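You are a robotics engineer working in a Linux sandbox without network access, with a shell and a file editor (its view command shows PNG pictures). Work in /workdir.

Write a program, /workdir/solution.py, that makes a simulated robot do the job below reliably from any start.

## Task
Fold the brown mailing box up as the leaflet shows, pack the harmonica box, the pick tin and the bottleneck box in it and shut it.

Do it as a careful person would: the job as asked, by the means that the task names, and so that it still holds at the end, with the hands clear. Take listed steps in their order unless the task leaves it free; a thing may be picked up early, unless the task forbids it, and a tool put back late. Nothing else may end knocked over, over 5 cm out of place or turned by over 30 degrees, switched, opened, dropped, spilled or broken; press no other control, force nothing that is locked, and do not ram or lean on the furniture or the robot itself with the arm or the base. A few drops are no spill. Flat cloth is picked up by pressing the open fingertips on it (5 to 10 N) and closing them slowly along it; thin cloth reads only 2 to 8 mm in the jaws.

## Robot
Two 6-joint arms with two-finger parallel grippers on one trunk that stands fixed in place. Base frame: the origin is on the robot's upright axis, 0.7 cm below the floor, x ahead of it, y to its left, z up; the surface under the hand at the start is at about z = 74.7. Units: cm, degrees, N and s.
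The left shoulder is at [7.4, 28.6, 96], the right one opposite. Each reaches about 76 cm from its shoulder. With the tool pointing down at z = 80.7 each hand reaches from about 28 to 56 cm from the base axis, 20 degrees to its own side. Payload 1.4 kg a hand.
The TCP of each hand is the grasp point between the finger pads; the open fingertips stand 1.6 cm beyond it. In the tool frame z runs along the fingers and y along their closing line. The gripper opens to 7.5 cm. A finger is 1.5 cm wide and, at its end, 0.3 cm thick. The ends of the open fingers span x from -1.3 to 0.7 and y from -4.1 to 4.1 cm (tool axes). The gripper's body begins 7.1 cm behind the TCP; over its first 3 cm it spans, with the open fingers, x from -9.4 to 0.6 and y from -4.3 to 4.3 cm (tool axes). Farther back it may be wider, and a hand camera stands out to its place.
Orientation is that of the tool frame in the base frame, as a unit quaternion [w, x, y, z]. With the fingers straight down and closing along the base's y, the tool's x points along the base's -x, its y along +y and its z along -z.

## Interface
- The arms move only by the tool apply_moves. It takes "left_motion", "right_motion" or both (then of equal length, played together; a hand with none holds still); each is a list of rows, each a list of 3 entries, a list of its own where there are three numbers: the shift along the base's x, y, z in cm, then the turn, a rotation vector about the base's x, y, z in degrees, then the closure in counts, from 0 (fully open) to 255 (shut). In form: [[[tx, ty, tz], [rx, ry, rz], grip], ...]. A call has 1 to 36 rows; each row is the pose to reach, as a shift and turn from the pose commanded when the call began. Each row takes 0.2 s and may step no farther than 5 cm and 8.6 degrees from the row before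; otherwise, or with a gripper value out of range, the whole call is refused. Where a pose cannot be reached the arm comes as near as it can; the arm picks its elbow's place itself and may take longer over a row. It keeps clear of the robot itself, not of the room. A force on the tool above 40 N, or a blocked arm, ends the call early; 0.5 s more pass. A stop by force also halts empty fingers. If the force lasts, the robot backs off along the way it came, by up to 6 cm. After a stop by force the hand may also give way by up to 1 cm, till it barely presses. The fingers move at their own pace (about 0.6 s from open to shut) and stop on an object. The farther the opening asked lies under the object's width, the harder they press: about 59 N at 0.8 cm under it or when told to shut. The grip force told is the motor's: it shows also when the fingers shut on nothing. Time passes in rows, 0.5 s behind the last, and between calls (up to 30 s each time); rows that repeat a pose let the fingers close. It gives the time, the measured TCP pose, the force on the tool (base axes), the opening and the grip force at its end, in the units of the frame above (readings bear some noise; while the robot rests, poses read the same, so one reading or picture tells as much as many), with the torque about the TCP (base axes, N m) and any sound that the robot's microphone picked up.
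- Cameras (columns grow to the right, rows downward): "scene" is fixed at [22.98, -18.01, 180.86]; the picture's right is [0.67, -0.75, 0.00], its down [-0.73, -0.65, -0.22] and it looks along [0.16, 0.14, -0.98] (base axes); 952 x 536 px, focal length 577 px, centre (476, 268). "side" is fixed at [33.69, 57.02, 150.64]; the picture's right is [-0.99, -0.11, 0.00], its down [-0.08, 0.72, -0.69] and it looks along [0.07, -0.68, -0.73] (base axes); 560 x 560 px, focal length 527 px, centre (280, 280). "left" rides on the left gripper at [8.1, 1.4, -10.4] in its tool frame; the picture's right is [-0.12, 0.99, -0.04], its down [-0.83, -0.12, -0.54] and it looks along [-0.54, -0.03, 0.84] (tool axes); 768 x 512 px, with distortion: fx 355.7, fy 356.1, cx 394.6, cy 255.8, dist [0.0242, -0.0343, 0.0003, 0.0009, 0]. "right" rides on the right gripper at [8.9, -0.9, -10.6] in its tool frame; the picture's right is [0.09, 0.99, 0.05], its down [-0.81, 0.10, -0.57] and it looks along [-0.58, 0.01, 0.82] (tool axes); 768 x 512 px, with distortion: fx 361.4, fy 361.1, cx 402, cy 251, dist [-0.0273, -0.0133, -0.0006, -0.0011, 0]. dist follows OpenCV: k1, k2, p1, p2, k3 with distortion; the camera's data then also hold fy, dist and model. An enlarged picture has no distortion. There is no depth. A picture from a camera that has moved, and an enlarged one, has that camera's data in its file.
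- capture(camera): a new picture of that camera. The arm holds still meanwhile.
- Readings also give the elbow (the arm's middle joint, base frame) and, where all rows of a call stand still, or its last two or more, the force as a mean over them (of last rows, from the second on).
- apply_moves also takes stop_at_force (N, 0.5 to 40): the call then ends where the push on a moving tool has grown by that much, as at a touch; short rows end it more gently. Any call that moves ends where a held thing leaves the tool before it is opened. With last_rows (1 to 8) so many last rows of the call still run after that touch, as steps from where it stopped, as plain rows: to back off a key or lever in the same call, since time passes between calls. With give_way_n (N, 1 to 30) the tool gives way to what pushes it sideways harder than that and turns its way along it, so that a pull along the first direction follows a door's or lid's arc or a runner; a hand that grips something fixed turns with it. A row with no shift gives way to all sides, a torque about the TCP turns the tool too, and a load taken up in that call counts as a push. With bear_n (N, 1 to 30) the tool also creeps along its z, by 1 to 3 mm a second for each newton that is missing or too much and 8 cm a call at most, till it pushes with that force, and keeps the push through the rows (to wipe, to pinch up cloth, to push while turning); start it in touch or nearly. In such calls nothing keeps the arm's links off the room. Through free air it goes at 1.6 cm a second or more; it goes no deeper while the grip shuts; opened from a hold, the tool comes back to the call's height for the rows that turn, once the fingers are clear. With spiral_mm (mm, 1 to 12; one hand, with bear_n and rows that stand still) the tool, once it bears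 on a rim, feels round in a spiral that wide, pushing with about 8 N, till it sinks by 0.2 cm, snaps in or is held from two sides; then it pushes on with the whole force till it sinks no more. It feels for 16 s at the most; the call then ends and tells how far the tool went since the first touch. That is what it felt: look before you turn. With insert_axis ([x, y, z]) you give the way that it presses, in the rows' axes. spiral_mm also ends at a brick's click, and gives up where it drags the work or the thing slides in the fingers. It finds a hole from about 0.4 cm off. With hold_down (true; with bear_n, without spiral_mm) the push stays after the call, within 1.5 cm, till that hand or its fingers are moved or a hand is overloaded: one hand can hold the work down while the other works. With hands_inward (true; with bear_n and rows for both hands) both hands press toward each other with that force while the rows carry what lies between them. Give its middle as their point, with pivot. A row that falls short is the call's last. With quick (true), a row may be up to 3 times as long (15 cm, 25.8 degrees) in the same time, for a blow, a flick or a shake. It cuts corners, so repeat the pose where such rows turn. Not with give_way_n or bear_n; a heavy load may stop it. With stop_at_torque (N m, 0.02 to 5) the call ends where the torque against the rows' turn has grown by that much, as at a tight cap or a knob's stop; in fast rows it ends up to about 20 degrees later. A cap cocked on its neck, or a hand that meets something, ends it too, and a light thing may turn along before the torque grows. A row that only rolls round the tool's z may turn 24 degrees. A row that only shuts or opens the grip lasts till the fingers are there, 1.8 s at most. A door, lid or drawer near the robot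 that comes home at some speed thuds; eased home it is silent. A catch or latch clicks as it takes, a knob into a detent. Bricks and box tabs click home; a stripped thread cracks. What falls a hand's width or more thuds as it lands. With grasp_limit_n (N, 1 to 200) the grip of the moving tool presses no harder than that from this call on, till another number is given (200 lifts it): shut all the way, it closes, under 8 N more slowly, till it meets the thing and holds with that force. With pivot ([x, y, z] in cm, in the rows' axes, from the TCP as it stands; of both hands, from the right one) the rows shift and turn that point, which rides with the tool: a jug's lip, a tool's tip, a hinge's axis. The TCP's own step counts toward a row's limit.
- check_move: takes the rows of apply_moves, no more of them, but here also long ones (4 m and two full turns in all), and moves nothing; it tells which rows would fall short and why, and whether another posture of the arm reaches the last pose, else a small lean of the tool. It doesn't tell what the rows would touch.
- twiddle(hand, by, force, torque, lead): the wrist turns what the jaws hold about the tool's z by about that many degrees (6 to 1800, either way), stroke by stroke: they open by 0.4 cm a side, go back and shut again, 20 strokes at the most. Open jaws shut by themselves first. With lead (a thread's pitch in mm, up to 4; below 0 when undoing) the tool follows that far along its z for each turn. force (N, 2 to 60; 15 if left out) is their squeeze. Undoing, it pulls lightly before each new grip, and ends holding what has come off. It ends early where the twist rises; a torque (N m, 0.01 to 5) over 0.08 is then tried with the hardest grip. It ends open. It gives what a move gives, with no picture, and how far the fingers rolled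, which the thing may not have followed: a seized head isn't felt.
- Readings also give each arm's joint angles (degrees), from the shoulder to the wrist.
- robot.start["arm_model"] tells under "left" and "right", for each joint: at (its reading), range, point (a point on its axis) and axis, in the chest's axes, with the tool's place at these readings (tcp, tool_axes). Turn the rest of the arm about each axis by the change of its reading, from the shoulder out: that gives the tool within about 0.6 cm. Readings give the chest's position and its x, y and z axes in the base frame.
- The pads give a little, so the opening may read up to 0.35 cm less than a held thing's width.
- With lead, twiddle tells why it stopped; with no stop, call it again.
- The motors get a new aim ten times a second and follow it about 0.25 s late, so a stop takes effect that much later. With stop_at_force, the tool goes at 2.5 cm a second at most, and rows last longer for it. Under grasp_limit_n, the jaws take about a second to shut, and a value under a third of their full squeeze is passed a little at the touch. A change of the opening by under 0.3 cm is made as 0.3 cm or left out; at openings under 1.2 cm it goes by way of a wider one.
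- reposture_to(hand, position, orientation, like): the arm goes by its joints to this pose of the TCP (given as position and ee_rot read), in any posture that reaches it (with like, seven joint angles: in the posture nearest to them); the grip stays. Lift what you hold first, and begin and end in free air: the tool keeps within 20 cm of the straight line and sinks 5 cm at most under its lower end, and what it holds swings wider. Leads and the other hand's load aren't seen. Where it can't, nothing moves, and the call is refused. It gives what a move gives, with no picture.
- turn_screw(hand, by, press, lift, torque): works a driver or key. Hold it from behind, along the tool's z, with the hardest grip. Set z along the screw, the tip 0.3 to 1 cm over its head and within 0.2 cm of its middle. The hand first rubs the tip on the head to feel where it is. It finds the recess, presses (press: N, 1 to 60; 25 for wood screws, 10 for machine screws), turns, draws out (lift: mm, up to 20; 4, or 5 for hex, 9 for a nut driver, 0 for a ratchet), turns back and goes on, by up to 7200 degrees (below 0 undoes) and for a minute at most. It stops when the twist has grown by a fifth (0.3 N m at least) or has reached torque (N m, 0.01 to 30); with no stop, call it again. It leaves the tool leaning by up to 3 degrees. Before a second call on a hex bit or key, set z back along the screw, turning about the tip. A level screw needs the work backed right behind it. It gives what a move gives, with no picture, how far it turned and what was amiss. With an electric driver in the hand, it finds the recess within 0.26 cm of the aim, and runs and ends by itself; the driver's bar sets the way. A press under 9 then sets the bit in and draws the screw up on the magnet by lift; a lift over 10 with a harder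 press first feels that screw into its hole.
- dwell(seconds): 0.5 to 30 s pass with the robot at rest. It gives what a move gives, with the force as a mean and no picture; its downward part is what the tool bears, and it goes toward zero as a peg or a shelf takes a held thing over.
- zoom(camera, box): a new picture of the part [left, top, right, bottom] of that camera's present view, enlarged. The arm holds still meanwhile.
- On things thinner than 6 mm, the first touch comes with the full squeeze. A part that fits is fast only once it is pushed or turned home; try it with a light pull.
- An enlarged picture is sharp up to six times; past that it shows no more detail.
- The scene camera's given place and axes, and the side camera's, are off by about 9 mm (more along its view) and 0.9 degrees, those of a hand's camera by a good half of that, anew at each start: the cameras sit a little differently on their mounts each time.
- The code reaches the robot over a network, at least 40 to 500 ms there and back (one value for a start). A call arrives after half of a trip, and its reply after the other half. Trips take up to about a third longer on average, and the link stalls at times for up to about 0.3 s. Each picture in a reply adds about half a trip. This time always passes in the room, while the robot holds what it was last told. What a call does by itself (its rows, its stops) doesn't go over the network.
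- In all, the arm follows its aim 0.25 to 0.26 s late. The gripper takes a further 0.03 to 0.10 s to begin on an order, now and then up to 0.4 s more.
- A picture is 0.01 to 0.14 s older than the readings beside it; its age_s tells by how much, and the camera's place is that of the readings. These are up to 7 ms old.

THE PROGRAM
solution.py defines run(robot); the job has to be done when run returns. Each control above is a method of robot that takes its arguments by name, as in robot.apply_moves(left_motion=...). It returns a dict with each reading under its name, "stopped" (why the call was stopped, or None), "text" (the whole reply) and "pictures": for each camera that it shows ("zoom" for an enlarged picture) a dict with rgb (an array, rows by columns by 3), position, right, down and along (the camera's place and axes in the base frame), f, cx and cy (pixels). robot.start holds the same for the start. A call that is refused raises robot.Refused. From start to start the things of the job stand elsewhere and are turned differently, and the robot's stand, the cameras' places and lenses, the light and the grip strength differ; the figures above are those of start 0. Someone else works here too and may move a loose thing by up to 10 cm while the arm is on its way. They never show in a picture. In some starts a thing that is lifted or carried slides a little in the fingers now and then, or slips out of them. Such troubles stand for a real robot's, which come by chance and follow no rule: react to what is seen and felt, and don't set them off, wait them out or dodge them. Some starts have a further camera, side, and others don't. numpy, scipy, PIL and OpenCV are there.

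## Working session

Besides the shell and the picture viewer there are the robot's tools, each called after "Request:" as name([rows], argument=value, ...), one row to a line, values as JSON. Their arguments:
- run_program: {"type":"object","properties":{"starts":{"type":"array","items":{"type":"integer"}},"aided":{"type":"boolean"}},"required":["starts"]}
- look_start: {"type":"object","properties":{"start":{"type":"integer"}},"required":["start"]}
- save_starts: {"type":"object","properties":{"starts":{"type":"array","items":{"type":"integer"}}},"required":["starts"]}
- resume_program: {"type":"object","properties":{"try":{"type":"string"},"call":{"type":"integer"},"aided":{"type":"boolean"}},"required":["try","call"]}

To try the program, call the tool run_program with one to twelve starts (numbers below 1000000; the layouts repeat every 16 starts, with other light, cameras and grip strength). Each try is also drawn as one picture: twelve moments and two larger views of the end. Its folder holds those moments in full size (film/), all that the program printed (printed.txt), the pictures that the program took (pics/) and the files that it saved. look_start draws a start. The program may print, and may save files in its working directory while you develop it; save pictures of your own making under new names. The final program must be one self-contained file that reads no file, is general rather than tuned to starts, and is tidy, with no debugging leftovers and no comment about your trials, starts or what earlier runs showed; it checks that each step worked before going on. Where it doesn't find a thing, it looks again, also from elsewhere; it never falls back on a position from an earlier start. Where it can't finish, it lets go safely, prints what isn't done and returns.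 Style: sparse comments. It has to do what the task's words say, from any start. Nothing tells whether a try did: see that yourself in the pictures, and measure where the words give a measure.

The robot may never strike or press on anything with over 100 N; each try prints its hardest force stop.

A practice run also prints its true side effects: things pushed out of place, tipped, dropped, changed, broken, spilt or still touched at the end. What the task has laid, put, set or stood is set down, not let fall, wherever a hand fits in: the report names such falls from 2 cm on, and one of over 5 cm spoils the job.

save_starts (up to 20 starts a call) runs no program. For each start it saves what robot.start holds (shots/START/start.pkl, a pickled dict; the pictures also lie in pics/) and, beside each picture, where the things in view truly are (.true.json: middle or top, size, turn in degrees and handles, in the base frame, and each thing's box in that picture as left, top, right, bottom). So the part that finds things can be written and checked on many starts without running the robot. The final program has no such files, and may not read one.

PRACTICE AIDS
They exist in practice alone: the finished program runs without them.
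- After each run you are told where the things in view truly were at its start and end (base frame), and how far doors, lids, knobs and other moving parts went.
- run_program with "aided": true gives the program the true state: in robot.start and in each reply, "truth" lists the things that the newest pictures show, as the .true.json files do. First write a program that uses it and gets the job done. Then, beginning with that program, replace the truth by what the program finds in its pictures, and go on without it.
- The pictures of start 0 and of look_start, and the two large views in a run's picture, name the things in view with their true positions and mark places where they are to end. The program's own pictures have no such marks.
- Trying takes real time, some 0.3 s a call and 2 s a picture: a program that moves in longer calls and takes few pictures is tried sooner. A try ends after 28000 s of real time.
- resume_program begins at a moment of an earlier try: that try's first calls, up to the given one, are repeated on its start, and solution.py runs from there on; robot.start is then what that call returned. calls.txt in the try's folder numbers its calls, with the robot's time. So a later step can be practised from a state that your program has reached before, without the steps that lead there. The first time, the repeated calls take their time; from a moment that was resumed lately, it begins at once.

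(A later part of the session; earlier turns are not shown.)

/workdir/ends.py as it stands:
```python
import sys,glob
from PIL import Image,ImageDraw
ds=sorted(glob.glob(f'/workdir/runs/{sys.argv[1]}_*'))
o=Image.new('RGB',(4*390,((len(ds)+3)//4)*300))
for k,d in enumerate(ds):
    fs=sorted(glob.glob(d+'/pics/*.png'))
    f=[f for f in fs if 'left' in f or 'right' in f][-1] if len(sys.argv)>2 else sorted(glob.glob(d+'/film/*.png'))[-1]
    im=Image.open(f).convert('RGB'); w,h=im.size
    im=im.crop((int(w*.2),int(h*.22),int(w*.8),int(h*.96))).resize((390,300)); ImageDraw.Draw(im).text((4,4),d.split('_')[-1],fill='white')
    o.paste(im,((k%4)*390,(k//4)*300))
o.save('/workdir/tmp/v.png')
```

Request:
run_program(starts=[12800,12801,12802,12803,12804,12805,12806,12807,12808,12809,12810,12811], aided=false)

```text
start 12800: the program ran to its end; ended at 1145 s after 570 calls; force stops 0; side effects: none; picture: runs/117_start12800/film.png
truly, at the start (base frame, cm): brown mailing box middle [34.9, 9.4, 74.8], turned 156.0 degrees; harmonica box middle [46.2, -37.3, 76.8], turned 163.0 degrees; brown mailing box inside top [34.8, 9.3, 75.0], turned 156.0 degrees; pick tin middle [47.4, -28.8, 76.6], turned -151.0 degrees; bottleneck box middle [53.7, -25.1, 77.2], turned 112.0 degrees; brown mailing box back wall middle [30.0, -1.2, 74.8], turned to -0.0 degrees (shut 90.0, open 0.0); brown mailing box right back ear middle [19.8, 3.4, 74.8], turned to 0.0 degrees (shut 90.0, open 0.0); brown mailing box right side middle [24.7, 14.1, 74.8], turned to 0.0 degrees (shut 90.0, open 0.0); brown mailing box lid middle [25.4, -11.4, 74.8], turned to 0.0 degrees (shut 90.0, open 0.0); brown mailing box right lid wing middle [16.0, -7.5, 74.8], turned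 to 0.0 degrees (shut 90.0, open 0.0); brown mailing box left back ear middle [40.2, -5.8, 74.8], turned to 0.0 degrees (shut 90.0, open 0.0); brown mailing box left lid wing middle [34.5, -16.0, 74.8], turned to 0.0 degrees (shut 90.0, open 0.0); brown mailing box left side middle [45.1, 4.8, 74.8], turned to 0.0 degrees (shut 90.0, open 0.0); brown mailing box lid flap middle [20.9, -21.2, 74.8], turned to 0.0 degrees (shut 90.0, open 0.0); order board middle [50.7, -30.7, 75.1], turned 156.0 degrees; brown mailing box front wall middle [39.7, 20.1, 74.8], turned to -0.0 degrees (shut 90.0, open 0.0)
truly, at the end (base frame, cm): brown mailing box middle [38.5, 3.6, 74.8], turned 176.0 degrees; harmonica box middle [38.0, -0.7, 76.2], turned 176.0 degrees; brown mailing box inside top [38.5, 3.4, 75.0], turned 176.0 degrees; pick tin middle [34.4, 6.0, 76.0], turned -95.0 degrees; bottleneck box middle [41.5, 5.6, 76.6], turned -124.0 degrees; teal band t-shirt middle [22.8, -57.7, 77.9], its own corners (two of the hem, then the upper outer ends) [[14.9, -57.2, 74.8], [22.2, -57.3, 74.8], [26.5, -68.1, 74.8], [18.3, -49.4, 74.8]], the middle of its top edge [30.8, -61.0, 75.2], 20% lying open; folded teal t-shirt middle [52.1, -64.8, 77.6]; folded teal t-shirt middle [51.8, -64.0, 75.7]
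truly, parts that move: brown mailing box back wall turns from 90 (shut) to 0 (open) degrees: -0 at the start, -2.4 to 90.5 on the way, 87.7 at the end; brown mailing box right back ear turns from 90 (shut) to 0 (open) degrees: 0 at the start, -7.5 to 151.1 on the way, 89.8 at the end; brown mailing box right side turns from 90 (shut) to 0 (open) degrees: 0 at the start, 0 to 138.2 on the way, 89.6 at the end; brown mailing box lid turns from 90 (shut) to 0 (open) degrees: 0 at the start, -1.6 to 94.5 on the way, 94.5 at the end; brown mailing box right lid wing turns from 90 (shut) to 0 (open) degrees: 0 at the start, 0 to 155.7 on the way, 92.1 at the end; brown mailing box left back ear turns from 90 (shut) to 0 (open) degrees: 0 at the start, -22 to 151.3 on the way, 89.8 at the end; brown mailing box left lid wing turns from 90 (shut) to 0 (open) degrees: 0 at the start, 0 to 159 on the way, 94.2 at the end; brown mailing box left side turns from 90 (shut) to 0 (open) degrees: 0 at the start, 0 to 144.1 on the way, 89.6 at the end

start 12801: the program ran to its end; ended at 1377 s after 715 calls; force stops 0; side effects: none; picture: runs/117_start12801/film.png
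truly, at the start (base frame, cm): brown mailing box middle [27.0, 15.4, 73.3], turned 173.0 degrees; harmonica box middle [60.0, 7.0, 75.3], turned 164.0 degrees; brown mailing box inside top [27.0, 15.2, 73.5], turned 173.0 degrees; pick tin middle [57.8, -3.5, 75.2], turned -91.0 degrees; bottleneck box middle [52.2, -9.3, 75.6], turned 9.0 degrees; brown mailing box front wall middle [28.5, 27.0, 73.3], turned to -0.0 degrees (shut 90.0, open 0.0); brown mailing box wall top middle [28.9, 29.9, 73.3], turned to -0.0 degrees (shut 90.0, open 0.0); brown mailing box left front ear middle [39.6, 25.6, 73.3], turned to -0.0 degrees (shut 90.0, open 0.0); brown mailing box inner wall middle [29.3, 32.7, 73.3], turned to 0.0 degrees (shut 90.0, open 0.0); brown mailing box left side middle [38.2, 13.9, 73.3], turned to 0.0 degrees (shut 90.0, open 0.0); brown mailing box lid middle [24.1, -7.4, 73.3], turned to 0.0 degrees (shut 90.0, open 0.0); brown mailing box left lid wing middle [34.2, -9.0, 73.3], turned to 0.0 degrees (shut 90.0, open 0.0); brown mailing box back wall middle [25.6, 3.7, 73.3], turned to -0.0 degrees (shut 90.0, open 0.0); brown mailing box right front ear middle [17.4, 28.4, 73.3], turned to -0.0 degrees (shut 90.0, open 0.0); brown mailing box lid flap middle [22.8, -18.0, 73.3], turned to 0.0 degrees (shut 90.0, open 0.0); brown mailing box right lid wing middle [14.0, -6.4, 73.3], turned to 0.0 degrees (shut 90.0, open 0.0)
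truly, at the end (base frame, cm): brown mailing box middle [40.0, 7.3, 73.3], turned 167.0 degrees; harmonica box middle [38.7, 3.5, 74.7], turned 167.0 degrees; brown mailing box inside top [40.0, 7.1, 73.5], turned 167.0 degrees; pick tin middle [36.4, 10.4, 74.6], turned -13.0 degrees; bottleneck box middle [43.7, 8.6, 75.0], turned 78.0 degrees; teal band t-shirt middle [32.1, -49.1, 76.3], its own corners (two of the hem, then the upper outer ends) [[24.3, -50.4, 73.3], [31.4, -48.8, 73.3], [38.2, -58.3, 73.3], [25.8, -42.1, 73.3]], the middle of its top edge [40.7, -50.3, 73.7], 20% lying open
truly, parts that move: brown mailing box front wall turns from 90 (shut) to 0 (open) degrees: -0 at the start, -0.2 to 93.2 on the way, 89.5 at the end; brown mailing box wall top turns from 90 (shut) to 0 (open) degrees: -0 at the start, -0 to 97.4 on the way, 80.6 at the end; brown mailing box left front ear turns from 90 (shut) to 0 (open) degrees: -0 at the start, -20.2 to 131.4 on the way, 89.6 at the end; brown mailing box inner wall turns from 90 (shut) to 0 (open) degrees: 0 at the start, 0 to 107.3 on the way, 98.5 at the end; brown mailing box left side turns from 90 (shut) to 0 (open) degrees: 0 at the start, 0 to 143.4 on the way, 89.6 at the end; brown mailing box lid turns from 90 (shut) to 0 (open) degrees: 0 at the start, -2 to 94.5 on the way, 94.5 at the end; brown mailing box left lid wing turns from 90 (shut) to 0 (open) degrees: 0 at the start, 0 to 161.5 on the way, 95.7 at the end; brown mailing box back wall turns from 90 (shut) to 0 (open) degrees: -0 at the start, -2.5 to 90.5 on the way, 87.7 at the end

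start 12802: the program ran to its end; ended at 1182 s after 583 calls; force stops 0; side effects: none; picture: runs/117_start12802/film.png
truly, at the start (base frame, cm): brown mailing box middle [32.9, 20.6, 74.8], turned -165.0 degrees; harmonica box middle [59.7, 8.8, 76.8], turned 21.0 degrees; brown mailing box inside top [33.0, 20.4, 74.9], turned -165.0 degrees; pick tin middle [63.7, 0.7, 76.5], turned 126.0 degrees; bottleneck box middle [61.3, -7.8, 77.0], turned -57.0 degrees; brown mailing box right lid wing middle [29.0, -4.5, 74.8], turned to 0.0 degrees (shut 90.0, open 0.0); brown mailing box lid flap middle [41.5, -12.0, 74.8], turned to 0.0 degrees (shut 90.0, open 0.0); brown mailing box lid middle [38.7, -1.6, 74.8], turned to 0.0 degrees (shut 90.0, open 0.0); brown mailing box left side middle [43.8, 23.4, 74.8], turned to 0.0 degrees (shut 90.0, open 0.0); brown mailing box front wall middle [30.0, 31.9, 74.8], turned to -0.0 degrees (shut 90.0, open 0.0); brown mailing box right side middle [22.1, 17.8, 74.8], turned to 0.0 degrees (shut 90.0, open 0.0); brown mailing box back wall middle [35.9, 9.3, 74.8], turned to -0.0 degrees (shut 90.0, open 0.0); brown mailing box wall top middle [29.2, 34.7, 74.8], turned to -0.0 degrees (shut 90.0, open 0.0); brown mailing box left front ear middle [40.8, 34.8, 74.8], turned to -0.0 degrees (shut 90.0, open 0.0); brown mailing box left back ear middle [46.7, 12.1, 74.8], turned to 0.0 degrees (shut 90.0, open 0.0); brown mailing box right front ear middle [19.1, 29.1, 74.8], turned to -0.0 degrees (shut 90.0, open 0.0)
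truly, at the end (base frame, cm): brown mailing box middle [39.7, 3.2, 74.8], turned -173.0 degrees; harmonica box middle [39.9, -0.3, 76.3], turned 3.0 degrees; brown mailing box inside top [39.8, 3.0, 74.9], turned -173.0 degrees; pick tin middle [43.5, 6.3, 76.0], turned 13.0 degrees; bottleneck box middle [36.0, 5.8, 76.5], turned -173.0 degrees; teal band t-shirt middle [38.9, -41.6, 77.8], its own corners (two of the hem, then the upper outer ends) [[31.1, -43.0, 74.8], [38.1, -41.3, 74.8], [44.9, -50.8, 74.7], [32.5, -34.6, 74.7]], the middle of its top edge [47.4, -42.8, 75.1], 20% lying open
truly, parts that move: brown mailing box right lid wing turns from 90 (shut) to 0 (open) degrees: 0 at the start, 0 to 153.7 on the way, 91.2 at the end; brown mailing box lid flap turns from 90 (shut) to 0 (open) degrees: 0 at the start, 0 to 105 on the way, 85.2 at the end; brown mailing box lid turns from 90 (shut) to 0 (open) degrees: 0 at the start, -1.1 to 94.5 on the way, 94.5 at the end; brown mailing box left side turns from 90 (shut) to 0 (open) degrees: 0 at the start, 0 to 146 on the way, 89.6 at the end; brown mailing box front wall turns from 90 (shut) to 0 (open) degrees: -0 at the start, -0 to 93.3 on the way, 89.5 at the end; brown mailing box right side turns from 90 (shut) to 0 (open) degrees: 0 at the start, 0 to 139 on the way, 89.6 at the end; brown mailing box back wall turns from 90 (shut) to 0 (open) degrees: -0 at the start, -2.4 to 90.5 on the way, 87.7 at the end; brown mailing box wall top turns from 90 (shut) to 0 (open) degrees: -0 at the start, -0 to 96.7 on the way, 79.8 at the end

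start 12803: the program ran to its end; ended at 1754 s after 875 calls; force stops 0; side effects: none; picture: runs/117_start12803/film.png
truly, at the start (base frame, cm): brown mailing box middle [27.4, 21.3, 73.4], turned -179.0 degrees; harmonica box middle [50.4, -8.1, 75.3], turned 7.0 degrees; brown mailing box inside top [27.4, 21.1, 73.6], turned -179.0 degrees; pick tin middle [50.8, 0.4, 75.4], turned 170.0 degrees; bottleneck box middle [52.4, 7.9, 75.6], turned 130.0 degrees; brown mailing box left side middle [38.6, 21.4, 73.4], turned to 0.0 degrees (shut 90.0, open 0.0); brown mailing box front wall middle [27.2, 33.0, 73.4], turned to -0.0 degrees (shut 90.0, open 0.0); teal band t-shirt middle [27.7, -44.7, 76.4], its own corners (two of the hem, then the upper outer ends) [[19.8, -45.3, 73.4], [27.0, -44.3, 73.4], [32.8, -54.4, 73.4], [22.0, -37.1, 73.4]], the middle of its top edge [36.1, -46.7, 73.8], 20% lying open; brown mailing box left front ear middle [38.4, 33.2, 73.4], turned to -0.0 degrees (shut 90.0, open 0.0); brown mailing box wall top middle [27.2, 35.9, 73.4], turned to -0.0 degrees (shut 90.0, open 0.0); brown mailing box back wall middle [27.5, 9.5, 73.4], turned to -0.0 degrees (shut 90.0, open 0.0); brown mailing box left back ear middle [38.7, 9.7, 73.4], turned to 0.0 degrees (shut 90.0, open 0.0); brown mailing box right side middle [16.1, 21.1, 73.4], turned to 0.0 degrees (shut 90.0, open 0.0); brown mailing box inner wall middle [27.1, 38.7, 73.4], turned to 0.0 degrees (shut 90.0, open 0.0); brown mailing box right front ear middle [16.0, 32.9, 73.4], turned to -0.0 degrees (shut 90.0, open 0.0); brown mailing box right back ear middle [16.3, 9.5, 73.4], turned to 0.0 degrees (shut 90.0, open 0.0)
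truly, at the end (base frame, cm): brown mailing box middle [33.7, -7.5, 73.4], turned -2.0 degrees; harmonica box middle [29.4, -7.8, 74.7], turned 87.0 degrees; brown mailing box inside top [33.8, -7.4, 73.6], turned -2.0 degrees; pick tin middle [36.2, -3.3, 74.7], turned 105.0 degrees; bottleneck box middle [36.1, -10.4, 75.0], turned 118.0 degrees; teal band t-shirt middle [27.7, -44.7, 76.4], its own corners (two of the hem, then the upper outer ends) [[19.8, -45.3, 73.4], [27.0, -44.3, 73.4], [32.8, -54.4, 73.4], [22.0, -37.1, 73.4]], the middle of its top edge [36.1, -46.7, 73.8], 20% lying open; folded teal t-shirt middle [53.8, -47.1, 76.2]; folded teal t-shirt middle [53.6, -46.3, 74.2]
truly, parts that move: brown mailing box left side turns from 90 (shut) to 0 (open) degrees: 0 at the start, 0 to 137.7 on the way, 89.9 at the end; brown mailing box front wall turns from 90 (shut) to 0 (open) degrees: -0 at the start, -0.3 to 94.4 on the way, 89.5 at the end; brown mailing box left front ear turns from 90 (shut) to 0 (open) degrees: -0 at the start, -6.4 to 130.6 on the way, 89.6 at the end; brown mailing box wall top turns from 90 (shut) to 0 (open) degrees: -0 at the start, -0 to 97.2 on the way, 79.7 at the end; brown mailing box back wall turns from 90 (shut) to 0 (open) degrees: -0 at the start, -2.4 to 90.5 on the way, 87.7 at the end; brown mailing box left back ear turns from 90 (shut) to 0 (open) degrees: 0 at the start, -6.4 to 151.8 on the way, 89.5 at the end; brown mailing box right side turns from 90 (shut) to 0 (open) degrees: 0 at the start, 0 to 128.4 on the way, 89.6 at the end; brown mailing box inner wall turns from 90 (shut) to 0 (open) degrees: 0 at the start, 0 to 108.8 on the way, 99.4 at the end

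start 12804: the program ran to its end; ended at 1010 s after 493 calls; force stops 0; side effects: none; picture: runs/117_start12804/film.png
truly, at the start (base frame, cm): brown mailing box middle [43.3, 5.6, 73.6], turned -5.0 degrees; harmonica box middle [54.2, -22.6, 75.6], turned -37.0 degrees; brown mailing box inside top [43.3, 5.8, 73.8], turned -5.0 degrees; pick tin middle [53.0, -32.1, 75.4], turned 121.0 degrees; bottleneck box middle [48.2, -37.4, 75.8], turned 154.0 degrees; teal band t-shirt middle [25.5, -53.4, 76.6], its own corners (two of the hem, then the upper outer ends) [[17.6, -53.0, 73.6], [24.9, -52.9, 73.6], [29.4, -63.7, 73.6], [20.9, -45.1, 73.6]], the middle of its top edge [33.6, -56.5, 74.0], 20% lying open; brown mailing box left side middle [32.1, 6.5, 73.6], turned to 0.0 degrees (shut 90.0, open 0.0); brown mailing box left front ear middle [31.1, -5.2, 73.6], turned to -0.0 degrees (shut 90.0, open 0.0); brown mailing box left back ear middle [33.1, 18.2, 73.6], turned to 0.0 degrees (shut 90.0, open 0.0); brown mailing box front wall middle [42.3, -6.1, 73.6], turned to -0.0 degrees (shut 90.0, open 0.0); brown mailing box wall top middle [42.1, -8.9, 73.6], turned to -0.0 degrees (shut 90.0, open 0.0); brown mailing box back wall middle [44.2, 17.3, 73.6], turned to -0.0 degrees (shut 90.0, open 0.0); brown mailing box inner wall middle [41.8, -11.8, 73.6], turned to -0.0 degrees (shut 90.0, open 0.0); brown mailing box left lid wing middle [35.0, 29.6, 73.6], turned to 0.0 degrees (shut 90.0, open 0.0); brown mailing box right side middle [54.4, 4.7, 73.6], turned to 0.0 degrees (shut 90.0, open 0.0); brown mailing box right front ear middle [53.5, -7.0, 73.6], turned to -0.0 degrees (shut 90.0, open 0.0)
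truly, at the end (base frame, cm): brown mailing box middle [40.7, -3.8, 73.6], turned -1.0 degrees; harmonica box middle [40.5, 0.1, 75.1], turned -1.0 degrees; brown mailing box inside top [40.7, -3.6, 73.8], turned -1.0 degrees; pick tin middle [36.2, -6.4, 74.9], turned 60.0 degrees; bottleneck box middle [43.5, -6.8, 75.2], turned 180.0 degrees; teal band t-shirt middle [25.5, -53.4, 76.6], its own corners (two of the hem, then the upper outer ends) [[17.6, -53.0, 73.6], [24.9, -52.9, 73.6], [29.4, -63.7, 73.6], [20.9, -45.1, 73.6]], the middle of its top edge [33.6, -56.5, 74.0], 20% lying open; folded teal t-shirt middle [54.7, -59.4, 76.4]; folded teal t-shirt middle [53.8, -59.3, 74.4]
truly, parts that move: brown mailing box left side turns from 90 (shut) to 0 (open) degrees: 0 at the start, 0 to 139 on the way, 89.6 at the end; brown mailing box left front ear turns from 90 (shut) to 0 (open) degrees: -0 at the start, -9.2 to 131.2 on the way, 89.6 at the end; brown mailing box left back ear turns from 90 (shut) to 0 (open) degrees: 0 at the start, -9.1 to 150.9 on the way, 89.9 at the end; brown mailing box front wall turns from 90 (shut) to 0 (open) degrees: -0 at the start, -0 to 93.4 on the way, 89.5 at the end; brown mailing box wall top turns from 90 (shut) to 0 (open) degrees: -0 at the start, -0 to 97.7 on the way, 80.1 at the end; brown mailing box back wall turns from 90 (shut) to 0 (open) degrees: -0 at the start, -2.5 to 90.5 on the way, 87.7 at the end; brown mailing box inner wall turns from 90 (shut) to 0 (open) degrees: -0 at the start, -0 to 108.1 on the way, 99 at the end; brown mailing box left lid wing turns from 90 (shut) to 0 (open) degrees: 0 at the start, 0 to 156.4 on the way, 92.6 at the end

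start 12805: the program ran to its end; ended at 1270 s after 575 calls; force stops 0; side effects: none; picture: runs/117_start12805/film.png
truly, at the start (base frame, cm): brown mailing box middle [45.9, 26.3, 73.3], turned 28.0 degrees; harmonica box middle [64.6, 2.1, 75.2], turned 137.0 degrees; brown mailing box inside top [45.8, 26.5, 73.5], turned 28.0 degrees; pick tin middle [61.9, -6.6, 75.1], turned -110.0 degrees; bottleneck box middle [54.8, -8.4, 75.6], turned 73.0 degrees; teal band t-shirt middle [44.8, -39.0, 76.3], its own corners (two of the hem, then the upper outer ends) [[37.0, -40.1, 73.3], [44.1, -38.6, 73.3], [50.6, -48.4, 73.3], [38.7, -31.8, 73.3]], the middle of its top edge [53.4, -40.5, 73.7], 20% lying open; brown mailing box left side middle [36.0, 21.0, 73.3], turned to 0.0 degrees (shut 90.0, open 0.0); brown mailing box left back ear middle [30.5, 31.3, 73.3], turned to 0.0 degrees (shut 90.0, open 0.0); brown mailing box back wall middle [40.3, 36.7, 73.3], turned to -0.0 degrees (shut 90.0, open 0.0); brown mailing box left front ear middle [41.5, 10.7, 73.3], turned to -0.0 degrees (shut 90.0, open 0.0); brown mailing box left lid wing middle [25.9, 42.0, 73.3], turned to 0.0 degrees (shut 90.0, open 0.0); brown mailing box front wall middle [51.4, 16.0, 73.3], turned to -0.0 degrees (shut 90.0, open 0.0); brown mailing box wall top middle [52.7, 13.4, 73.3], turned to -0.0 degrees (shut 90.0, open 0.0); brown mailing box lid middle [35.0, 46.5, 73.3], turned to 0.0 degrees (shut 90.0, open 0.0); brown mailing box right side middle [55.7, 31.6, 73.3], turned to 0.0 degrees (shut 90.0, open 0.0); brown mailing box inner wall middle [54.1, 10.9, 73.3], turned to -0.0 degrees (shut 90.0, open 0.0)
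truly, at the end (base frame, cm): brown mailing box middle [37.9, -3.2, 73.3], turned -9.0 degrees; harmonica box middle [38.4, 1.1, 74.6], turned 171.0 degrees; brown mailing box inside top [37.9, -3.1, 73.5], turned -9.0 degrees; pick tin middle [41.3, -6.5, 74.5], turned -89.0 degrees; bottleneck box middle [33.9, -5.8, 75.0], turned 51.0 degrees; teal band t-shirt middle [44.8, -39.0, 76.3], its own corners (two of the hem, then the upper outer ends) [[37.0, -40.1, 73.3], [44.1, -38.6, 73.3], [50.6, -48.4, 73.3], [38.7, -31.8, 73.3]], the middle of its top edge [53.4, -40.5, 73.7], 20% lying open
truly, parts that move: brown mailing box left side turns from 90 (shut) to 0 (open) degrees: 0 at the start, 0 to 139.3 on the way, 89.6 at the end; brown mailing box left back ear turns from 90 (shut) to 0 (open) degrees: 0 at the start, -9.7 to 151.1 on the way, 89.8 at the end; brown mailing box back wall turns from 90 (shut) to 0 (open) degrees: -0 at the start, -2.4 to 90.5 on the way, 87.7 at the end; brown mailing box left front ear turns from 90 (shut) to 0 (open) degrees: -0 at the start, -9.7 to 130.7 on the way, 89.6 at the end; brown mailing box left lid wing turns from 90 (shut) to 0 (open) degrees: 0 at the start, 0 to 153.5 on the way, 91 at the end; brown mailing box front wall turns from 90 (shut) to 0 (open) degrees: -0 at the start, -0 to 93.5 on the way, 89.5 at the end; brown mailing box wall top turns from 90 (shut) to 0 (open) degrees: -0 at the start, -0 to 97.2 on the way, 80.8 at the end; brown mailing box lid turns from 90 (shut) to 0 (open) degrees: 0 at the start, -1.2 to 94.5 on the way, 94.5 at the end

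start 12806: the program ran to its end; ended at 1241 s after 589 calls; force stops 0; side effects: none; picture: runs/117_start12806/film.png
truly, at the start (base frame, cm): brown mailing box middle [41.5, 11.0, 75.0], turned 147.0 degrees; harmonica box middle [71.6, -26.1, 77.0], turned -93.0 degrees; brown mailing box inside top [41.4, 10.8, 75.1], turned 147.0 degrees; pick tin middle [65.6, -30.9, 76.9], turned -159.0 degrees; bottleneck box middle [57.6, -28.3, 77.2], turned -118.0 degrees; brown mailing box right back ear middle [25.8, 7.4, 75.0], turned to 0.0 degrees (shut 90.0, open 0.0); brown mailing box back wall middle [35.1, 1.2, 75.0], turned to -0.0 degrees (shut 90.0, open 0.0); teal band t-shirt middle [32.2, -49.1, 78.0], its own corners (two of the hem, then the upper outer ends) [[24.3, -48.6, 75.0], [31.6, -48.7, 75.0], [36.0, -59.5, 74.9], [27.7, -40.8, 74.9]], the middle of its top edge [40.3, -52.3, 75.3], 20% lying open; brown mailing box right lid wing middle [20.2, -2.8, 75.0], turned to 0.0 degrees (shut 90.0, open 0.0); brown mailing box lid middle [28.9, -8.2, 75.0], turned to -0.0 degrees (shut 90.0, open 0.0); brown mailing box right side middle [32.2, 17.2, 75.0], turned to 0.0 degrees (shut 90.0, open 0.0); brown mailing box left back ear middle [44.5, -4.9, 75.0], turned to 0.0 degrees (shut 90.0, open 0.0); brown mailing box left lid wing middle [37.2, -14.1, 75.0], turned to 0.0 degrees (shut 90.0, open 0.0); brown mailing box lid flap middle [23.0, -17.1, 75.0], turned to 0.0 degrees (shut 90.0, open 0.0); brown mailing box left side middle [50.9, 4.8, 75.0], turned to -0.0 degrees (shut 90.0, open 0.0); brown mailing box right front ear middle [38.6, 27.0, 75.0], turned to -0.0 degrees (shut 90.0, open 0.0)
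truly, at the end (base frame, cm): brown mailing box middle [38.5, 4.0, 75.0], turned 176.0 degrees; harmonica box middle [38.3, -0.6, 76.3], turned 177.0 degrees; brown mailing box inside top [38.5, 3.8, 75.1], turned 176.0 degrees; pick tin middle [34.5, 6.5, 76.3], turned 168.0 degrees; bottleneck box middle [41.7, 6.4, 76.6], turned -93.0 degrees; teal band t-shirt middle [32.2, -49.1, 78.0], its own corners (two of the hem, then the upper outer ends) [[24.3, -48.6, 75.0], [31.6, -48.7, 75.0], [36.0, -59.5, 74.9], [27.7, -40.8, 74.9]], the middle of its top edge [40.3, -52.3, 75.3], 20% lying open
truly, parts that move: brown mailing box right back ear turns from 90 (shut) to 0 (open) degrees: 0 at the start, -18.4 to 150.8 on the way, 89.9 at the end; brown mailing box back wall turns from 90 (shut) to 0 (open) degrees: -0 at the start, -2.4 to 90.5 on the way, 87.7 at the end; brown mailing box right lid wing turns from 90 (shut) to 0 (open) degrees: 0 at the start, 0 to 156.6 on the way, 93 at the end; brown mailing box lid turns from 90 (shut) to 0 (open) degrees: -0 at the start, -1.1 to 94.5 on the way, 94.5 at the end; brown mailing box right side turns from 90 (shut) to 0 (open) degrees: 0 at the start, 0 to 142.8 on the way, 89.6 at the end; brown mailing box left back ear turns from 90 (shut) to 0 (open) degrees: 0 at the start, -27.9 to 151.6 on the way, 89.8 at the end; brown mailing box left lid wing turns from 90 (shut) to 0 (open) degrees: 0 at the start, 0 to 159.4 on the way, 94.5 at the end; brown mailing box lid flap turns from 90 (shut) to 0 (open) degrees: 0 at the start, 0 to 107.7 on the way, 85.3 at the end

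start 12807: the program ran to its end; ended at 1140 s after 588 calls; force stops 0; side effects: none; picture: runs/117_start12807/film.png
truly, at the start (base frame, cm): brown mailing box middle [36.7, 19.4, 73.7], turned 170.0 degrees; harmonica box middle [66.9, 11.5, 75.8], turned 157.0 degrees; brown mailing box inside top [36.7, 19.2, 73.9], turned 170.0 degrees; pick tin middle [66.4, 4.9, 75.6], turned 166.0 degrees; bottleneck box middle [61.2, -2.2, 76.0], turned 83.0 degrees; brown mailing box lid middle [32.9, -3.2, 73.7], turned to 0.0 degrees (shut 90.0, open 0.0); brown mailing box lid flap middle [31.1, -13.8, 73.7], turned to 0.0 degrees (shut 90.0, open 0.0); brown mailing box right side middle [25.6, 21.2, 73.7], turned to 0.0 degrees (shut 90.0, open 0.0); brown mailing box right front ear middle [27.6, 32.8, 73.7], turned to -0.0 degrees (shut 90.0, open 0.0); brown mailing box front wall middle [38.6, 30.9, 73.7], turned to -0.0 degrees (shut 90.0, open 0.0); brown mailing box left lid wing middle [42.9, -5.3, 73.7], turned to 0.0 degrees (shut 90.0, open 0.0); brown mailing box right lid wing middle [22.7, -1.9, 73.7], turned to 0.0 degrees (shut 90.0, open 0.0); brown mailing box wall top middle [39.1, 33.8, 73.7], turned to -0.0 degrees (shut 90.0, open 0.0); brown mailing box inner wall middle [39.6, 36.6, 73.7], turned to 0.0 degrees (shut 90.0, open 0.0); brown mailing box back wall middle [34.7, 7.8, 73.7], turned to -0.0 degrees (shut 90.0, open 0.0); brown mailing box right back ear middle [23.7, 9.7, 73.7], turned to 0.0 degrees (shut 90.0, open 0.0)
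truly, at the end (base frame, cm): brown mailing box middle [40.7, 3.8, 73.7], turned -174.0 degrees; harmonica box middle [36.2, 3.7, 75.2], turned 97.0 degrees; brown mailing box inside top [40.7, 3.6, 73.9], turned -174.0 degrees; pick tin middle [42.8, 8.2, 75.0], turned -7.0 degrees; bottleneck box middle [43.6, 0.5, 75.4], turned 7.0 degrees; teal band t-shirt middle [32.4, -41.2, 76.8], its own corners (two of the hem, then the upper outer ends) [[24.5, -41.4, 73.7], [31.8, -40.8, 73.7], [37.0, -51.2, 73.7], [27.2, -33.4, 73.7]], the middle of its top edge [40.7, -43.8, 74.1], 20% lying open
truly, parts that move: brown mailing box lid turns from 90 (shut) to 0 (open) degrees: 0 at the start, -1.2 to 94.5 on the way, 94.5 at the end; brown mailing box lid flap turns from 90 (shut) to 0 (open) degrees: 0 at the start, 0 to 105.6 on the way, 85.3 at the end; brown mailing box right side turns from 90 (shut) to 0 (open) degrees: 0 at the start, 0 to 138.5 on the way, 89.6 at the end; brown mailing box right front ear turns from 90 (shut) to 0 (open) degrees: -0 at the start, -8 to 130.2 on the way, 89.6 at the end; brown mailing box front wall turns from 90 (shut) to 0 (open) degrees: -0 at the start, -0 to 93.7 on the way, 89.5 at the end; brown mailing box left lid wing turns from 90 (shut) to 0 (open) degrees: 0 at the start, 0 to 158.9 on the way, 94.2 at the end; brown mailing box right lid wing turns from 90 (shut) to 0 (open) degrees: 0 at the start, 0 to 156.6 on the way, 92.6 at the end; brown mailing box wall top turns from 90 (shut) to 0 (open) degrees: -0 at the start, -0 to 98.1 on the way, 80 at the end

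start 12808: the program ran to its end; ended at 1170 s after 570 calls; force stops 0; side effects: none; picture: runs/117_start12808/film.png
truly, at the start (base frame, cm): brown mailing box middle [30.0, 8.8, 73.8], turned 169.0 degrees; harmonica box middle [55.1, -11.5, 75.9], turned -164.0 degrees; brown mailing box inside top [30.0, 8.6, 73.9], turned 169.0 degrees; pick tin middle [58.2, -19.2, 75.6], turned -130.0 degrees; bottleneck box middle [56.3, -27.4, 76.2], turned 127.0 degrees; brown mailing box left lid wing middle [35.6, -16.0, 73.8], turned to 0.0 degrees (shut 90.0, open 0.0); brown mailing box lid flap middle [23.6, -24.2, 73.8], turned to 0.0 degrees (shut 90.0, open 0.0); brown mailing box left side middle [41.0, 6.7, 73.8], turned to 0.0 degrees (shut 90.0, open 0.0); brown mailing box lid middle [25.7, -13.7, 73.8], turned to 0.0 degrees (shut 90.0, open 0.0); brown mailing box front wall middle [32.2, 20.3, 73.8], turned to -0.0 degrees (shut 90.0, open 0.0); brown mailing box back wall middle [27.8, -2.7, 73.8], turned to -0.0 degrees (shut 90.0, open 0.0); brown mailing box left front ear middle [43.2, 18.2, 73.8], turned to -0.0 degrees (shut 90.0, open 0.0); brown mailing box wall top middle [32.8, 23.2, 73.8], turned to -0.0 degrees (shut 90.0, open 0.0); brown mailing box right side middle [19.0, 10.9, 73.8], turned to 0.0 degrees (shut 90.0, open 0.0); brown mailing box left back ear middle [38.8, -4.8, 73.8], turned to 0.0 degrees (shut 90.0, open 0.0); brown mailing box inner wall middle [33.3, 26.0, 73.8], turned to 0.0 degrees (shut 90.0, open 0.0)
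truly, at the end (base frame, cm): brown mailing box middle [38.1, 4.9, 73.8], turned 168.0 degrees; harmonica box middle [36.6, 0.4, 75.2], turned 168.0 degrees; brown mailing box inside top [38.0, 4.7, 73.9], turned 168.0 degrees; pick tin middle [34.3, 8.0, 75.0], turned -21.0 degrees; bottleneck box middle [41.4, 6.4, 75.5], turned -162.0 degrees; teal band t-shirt middle [27.1, -55.1, 76.8], its own corners (two of the hem, then the upper outer ends) [[19.2, -55.4, 73.8], [26.4, -54.7, 73.8], [31.8, -65.1, 73.8], [21.8, -47.3, 73.8]], the middle of its top edge [35.4, -57.5, 74.1], 20% lying open; folded teal t-shirt middle [53.7, -55.6, 76.6]; folded teal t-shirt middle [53.0, -55.2, 74.6]
truly, parts that move: brown mailing box left lid wing turns from 90 (shut) to 0 (open) degrees: 0 at the start, 0 to 161 on the way, 95.3 at the end; brown mailing box lid flap turns from 90 (shut) to 0 (open) degrees: 0 at the start, 0 to 106.8 on the way, 85.3 at the end; brown mailing box left side turns from 90 (shut) to 0 (open) degrees: 0 at the start, 0 to 141.1 on the way, 89.6 at the end; brown mailing box lid turns from 90 (shut) to 0 (open) degrees: 0 at the start, -1.2 to 94.4 on the way, 94.4 at the end; brown mailing box front wall turns from 90 (shut) to 0 (open) degrees: -0 at the start, -0 to 94.1 on the way, 89.5 at the end; brown mailing box back wall turns from 90 (shut) to 0 (open) degrees: -0 at the start, -2.5 to 90.5 on the way, 87.7 at the end; brown mailing box left front ear turns from 90 (shut) to 0 (open) degrees: -0 at the start, -13.5 to 131.2 on the way, 89.6 at the end; brown mailing box wall top turns from 90 (shut) to 0 (open) degrees: -0 at the start, -0 to 97.4 on the way, 79.9 at the end

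start 12809: the program ran to its end; ended at 1167 s after 509 calls; force stops 0; side effects: none; picture: runs/117_start12809/film.png
truly, at the start (base frame, cm): brown mailing box middle [39.7, 15.2, 75.1], turned -166.0 degrees; harmonica box middle [67.7, 13.6, 77.0], turned -152.0 degrees; brown mailing box inside top [39.7, 15.0, 75.2], turned -166.0 degrees; pick tin middle [67.9, 7.5, 77.0], turned -119.0 degrees; bottleneck box middle [65.2, -0.6, 77.2], turned -57.0 degrees; brown mailing box front wall middle [36.9, 26.5, 75.1], turned to -0.0 degrees (shut 90.0, open 0.0); brown mailing box wall top middle [36.2, 29.3, 75.1], turned to -0.0 degrees (shut 90.0, open 0.0); brown mailing box right lid wing middle [35.3, -9.9, 75.1], turned to 0.0 degrees (shut 90.0, open 0.0); brown mailing box inner wall middle [35.5, 32.1, 75.1], turned to 0.0 degrees (shut 90.0, open 0.0); brown mailing box right front ear middle [26.0, 23.9, 75.1], turned to -0.0 degrees (shut 90.0, open 0.0); brown mailing box right back ear middle [31.6, 1.2, 75.1], turned to 0.0 degrees (shut 90.0, open 0.0); brown mailing box left front ear middle [47.8, 29.2, 75.1], turned to -0.0 degrees (shut 90.0, open 0.0); brown mailing box lid middle [45.1, -7.1, 75.1], turned to 0.0 degrees (shut 90.0, open 0.0); brown mailing box right side middle [28.8, 12.5, 75.1], turned to 0.0 degrees (shut 90.0, open 0.0); brown mailing box back wall middle [42.5, 3.8, 75.1], turned to -0.0 degrees (shut 90.0, open 0.0); brown mailing box lid flap middle [47.7, -17.6, 75.1], turned to 0.0 degrees (shut 90.0, open 0.0)
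truly, at the end (base frame, cm): brown mailing box middle [41.9, 17.0, 75.1], turned 155.0 degrees; harmonica box middle [67.7, 13.6, 77.0], turned -152.0 degrees; brown mailing box inside top [41.8, 16.8, 75.2], turned 155.0 degrees; pick tin middle [67.9, 7.5, 77.0], turned -119.0 degrees; bottleneck box middle [65.2, -0.6, 77.2], turned -57.0 degrees; teal band t-shirt middle [43.2, -45.3, 78.1], its own corners (two of the hem, then the upper outer ends) [[35.3, -46.0, 75.1], [42.5, -45.0, 75.0], [48.4, -55.0, 75.0], [37.5, -37.8, 75.0]], the middle of its top edge [51.6, -47.3, 75.4], 20% lying open; brown mailing box right front ear middle [40.3, 27.9, 77.9], turned to 82.0 degrees (shut 90.0, open 0.0); brown mailing box right side middle [33.8, 20.8, 77.6], turned to 83.3 degrees (shut 90.0, open 0.0)
truly, parts that move: brown mailing box front wall turns from 90 (shut) to 0 (open) degrees: -0 at the start, -0.1 to 93.9 on the way, 51.1 at the end; brown mailing box wall top turns from 90 (shut) to 0 (open) degrees: -0 at the start, -0 to 61.3 on the way, 34.9 at the end; brown mailing box right lid wing turns from 90 (shut) to 0 (open) degrees: 0 at the start, 0 to 0.1 on the way, 0.1 at the end; brown mailing box inner wall turns from 90 (shut) to 0 (open) degrees: 0 at the start, 0 to 122.5 on the way, 73.5 at the end; brown mailing box right front ear turns from 90 (shut) to 0 (open) degrees: -0 at the start, -11.2 to 131.5 on the way, 82 at the end; brown mailing box right back ear turns from 90 (shut) to 0 (open) degrees: 0 at the start, -11.1 to 151 on the way, 89.4 at the end; brown mailing box left front ear turns from 90 (shut) to 0 (open) degrees: -0 at the start, -19.1 to 131.2 on the way, 83.4 at the end; brown mailing box lid turns from 90 (shut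) to 0 (open) degrees: 0 at the start, -0.1 to 1.2 on the way, -0 at the end
Not done: roll the front wall, fold up the back wall, fold the wings and the flap, pack the three things, shut the lid (the tabs have not clicked).

start 12810: the program ran to its end; ended at 1204 s after 564 calls; force stops 0; side effects: none; picture: runs/117_start12810/film.png
truly, at the start (base frame, cm): brown mailing box middle [38.5, 14.1, 74.4], turned 164.0 degrees; harmonica box middle [59.8, -23.0, 76.4], turned -25.0 degrees; brown mailing box inside top [38.5, 14.0, 74.6], turned 164.0 degrees; pick tin middle [61.7, -15.2, 76.3], turned 22.0 degrees; bottleneck box middle [68.2, -9.4, 76.6], turned 163.0 degrees; brown mailing box lid middle [32.4, -7.9, 74.4], turned to 0.0 degrees (shut 90.0, open 0.0); brown mailing box lid flap middle [29.5, -18.3, 74.4], turned to 0.0 degrees (shut 90.0, open 0.0); brown mailing box right lid wing middle [22.4, -5.5, 74.4], turned to 0.0 degrees (shut 90.0, open 0.0); brown mailing box left lid wing middle [42.1, -11.0, 74.4], turned to 0.0 degrees (shut 90.0, open 0.0); brown mailing box right side middle [27.7, 17.2, 74.4], turned to 0.0 degrees (shut 90.0, open 0.0); brown mailing box right back ear middle [24.6, 5.9, 74.4], turned to 0.0 degrees (shut 90.0, open 0.0); brown mailing box back wall middle [35.4, 2.8, 74.4], turned to -0.0 degrees (shut 90.0, open 0.0); brown mailing box right front ear middle [30.9, 28.5, 74.4], turned to -0.0 degrees (shut 90.0, open 0.0); brown mailing box left back ear middle [46.2, -0.1, 74.4], turned to 0.0 degrees (shut 90.0, open 0.0); brown mailing box front wall middle [41.7, 25.4, 74.4], turned to -0.0 degrees (shut 90.0, open 0.0); brown mailing box wall top middle [42.4, 28.2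, 74.4], turned to -0.0 degrees (shut 90.0, open 0.0)
truly, at the end (base frame, cm): brown mailing box middle [39.2, 7.2, 74.4], turned 176.0 degrees; harmonica box middle [35.0, 7.4, 75.8], turned 85.0 degrees; brown mailing box inside top [39.2, 7.0, 74.6], turned 176.0 degrees; pick tin middle [41.2, 2.8, 75.7], turned 139.0 degrees; bottleneck box middle [41.9, 10.0, 76.0], turned 87.0 degrees; teal band t-shirt middle [30.7, -48.8, 77.4], its own corners (two of the hem, then the upper outer ends) [[22.8, -48.4, 74.4], [30.1, -48.4, 74.4], [34.4, -59.2, 74.4], [26.2, -40.6, 74.4]], the middle of its top edge [38.8, -52.1, 74.8], 20% lying open
truly, parts that move: brown mailing box lid turns from 90 (shut) to 0 (open) degrees: 0 at the start, -2.1 to 94.5 on the way, 94.5 at the end; brown mailing box lid flap turns from 90 (shut) to 0 (open) degrees: 0 at the start, 0 to 106.3 on the way, 85.3 at the end; brown mailing box right lid wing turns from 90 (shut) to 0 (open) degrees: 0 at the start, 0 to 153 on the way, 90.5 at the end; brown mailing box left lid wing turns from 90 (shut) to 0 (open) degrees: 0 at the start, 0 to 155.9 on the way, 92.3 at the end; brown mailing box right side turns from 90 (shut) to 0 (open) degrees: 0 at the start, 0 to 140.5 on the way, 89.6 at the end; brown mailing box right back ear turns from 90 (shut) to 0 (open) degrees: 0 at the start, -12.2 to 150.8 on the way, 89.9 at the end; brown mailing box back wall turns from 90 (shut) to 0 (open) degrees: -0 at the start, -2.4 to 90.5 on the way, 87.7 at the end; brown mailing box right front ear turns from 90 (shut) to 0 (open) degrees: -0 at the start, -12.2 to 130.6 on the way, 89.6 at the end

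start 12811: the program ran to its end; ended at 1174 s after 554 calls; force stops 0; side effects: none; picture: runs/117_start12811/film.png
truly, at the start (base frame, cm): brown mailing box middle [25.0, 19.3, 74.4], turned -179.0 degrees; harmonica box middle [56.7, 9.6, 76.5], turned 158.0 degrees; brown mailing box inside top [25.0, 19.1, 74.5], turned -179.0 degrees; pick tin middle [55.8, 4.0, 76.3], turned -140.0 degrees; bottleneck box middle [52.3, -3.8, 76.8], turned 149.0 degrees; teal band t-shirt middle [31.3, -43.9, 77.4], its own corners (two of the hem, then the upper outer ends) [[23.5, -45.3, 74.4], [30.6, -43.6, 74.4], [37.4, -53.1, 74.4], [25.0, -36.9, 74.4]], the middle of its top edge [39.9, -45.1, 74.7], 20% lying open; brown mailing box left side middle [36.2, 19.6, 74.4], turned to 0.0 degrees (shut 90.0, open 0.0); brown mailing box left front ear middle [35.9, 31.3, 74.4], turned to -0.0 degrees (shut 90.0, open 0.0); brown mailing box front wall middle [24.7, 31.0, 74.4], turned to -0.0 degrees (shut 90.0, open 0.0); brown mailing box wall top middle [24.6, 33.9, 74.4], turned to -0.0 degrees (shut 90.0, open 0.0); brown mailing box inner wall middle [24.5, 36.7, 74.4], turned to 0.0 degrees (shut 90.0, open 0.0); brown mailing box left back ear middle [36.5, 7.9, 74.4], turned to 0.0 degrees (shut 90.0, open 0.0); brown mailing box back wall middle [25.3, 7.6, 74.4], turned to -0.0 degrees (shut 90.0, open 0.0); brown mailing box right side middle [13.8, 19.0, 74.4], turned to 0.0 degrees (shut 90.0, open 0.0); folded teal t-shirt middle [56.8, -41.1, 77.2]; folded teal t-shirt middle [56.0, -41.3, 75.2]
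truly, at the end (base frame, cm): brown mailing box middle [38.5, 3.6, 74.4], turned 169.0 degrees; harmonica box middle [37.5, -0.5, 75.9], turned 169.0 degrees; brown mailing box inside top [38.5, 3.5, 74.5], turned 169.0 degrees; pick tin middle [42.8, 5.4, 75.7], turned 153.0 degrees; bottleneck box middle [35.1, 7.4, 76.1], turned 168.0 degrees; teal band t-shirt middle [31.3, -43.8, 77.4], its own corners (two of the hem, then the upper outer ends) [[23.5, -45.3, 74.4], [30.6, -43.6, 74.4], [37.4, -53.1, 74.4], [25.0, -36.9, 74.4]], the middle of its top edge [39.9, -45.1, 74.7], 20% lying open
truly, parts that move: brown mailing box left side turns from 90 (shut) to 0 (open) degrees: 0 at the start, 0 to 142.5 on the way, 89.6 at the end; brown mailing box left front ear turns from 90 (shut) to 0 (open) degrees: -0 at the start, -17.8 to 131.4 on the way, 89.6 at the end; brown mailing box front wall turns from 90 (shut) to 0 (open) degrees: -0 at the start, -0.1 to 93.2 on the way, 89.5 at the end; brown mailing box wall top turns from 90 (shut) to 0 (open) degrees: -0 at the start, -0 to 97.5 on the way, 80.5 at the end; brown mailing box inner wall turns from 90 (shut) to 0 (open) degrees: 0 at the start, 0 to 107.4 on the way, 98.6 at the end; brown mailing box left back ear turns from 90 (shut) to 0 (open) degrees: 0 at the start, -17.8 to 152.2 on the way, 89.8 at the end; brown mailing box back wall turns from 90 (shut) to 0 (open) degrees: -0 at the start, -2.6 to 90.5 on the way, 87.7 at the end; brown mailing box right side turns from 90 (shut) to 0 (open) degrees: 0 at the start, 0 to 141.3 on the way, 89.6 at the end
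```

```bash
cd /workdir && cmp solution.py old/final_116.py && python3 ends.py 117 && ls runs/117_start12809 && cat runs/117_start128*/printed.txt; sed -n 1060,1068p solution.py
```

```text
calls.txt
film
film.png
pics
printed.txt
solution.py
Not done: roll the front wall, fold up the back wall, fold the wings and the flap, pack the three things, shut the lid (the tabs have not clicked).
            limits += [arm.ease(T @ arm.holding.held) - 0.1]
            good &= (arm.ease(T @ arm.holding.held @ shifted(z=-5)) > 0) & (arm.ease(T @ inv(box.T) @ arm.holding.on(box)) > FAIR)
        free = np.all([limit > min(limit[0] - 0.1, 0) for limit in limits], 0)
        goals, good, tree = goals[free], (good & (np.min(limits, 0) > 0))[free], KDTree(cells[free])
        links = tree.sparse_distance_matrix(tree, 1.8, output_type='coo_matrix')
        links.data *= np.interp(clear[free][links.col], [1, 2.5], [1.5, 1])
        lengths, before = dijkstra(links, indices=0, return_predecessors=True)
        boxes = [box.but(dict(zip(PLACE, goal))) for goal in goals]
        for i in np.argsort(lengths):
```

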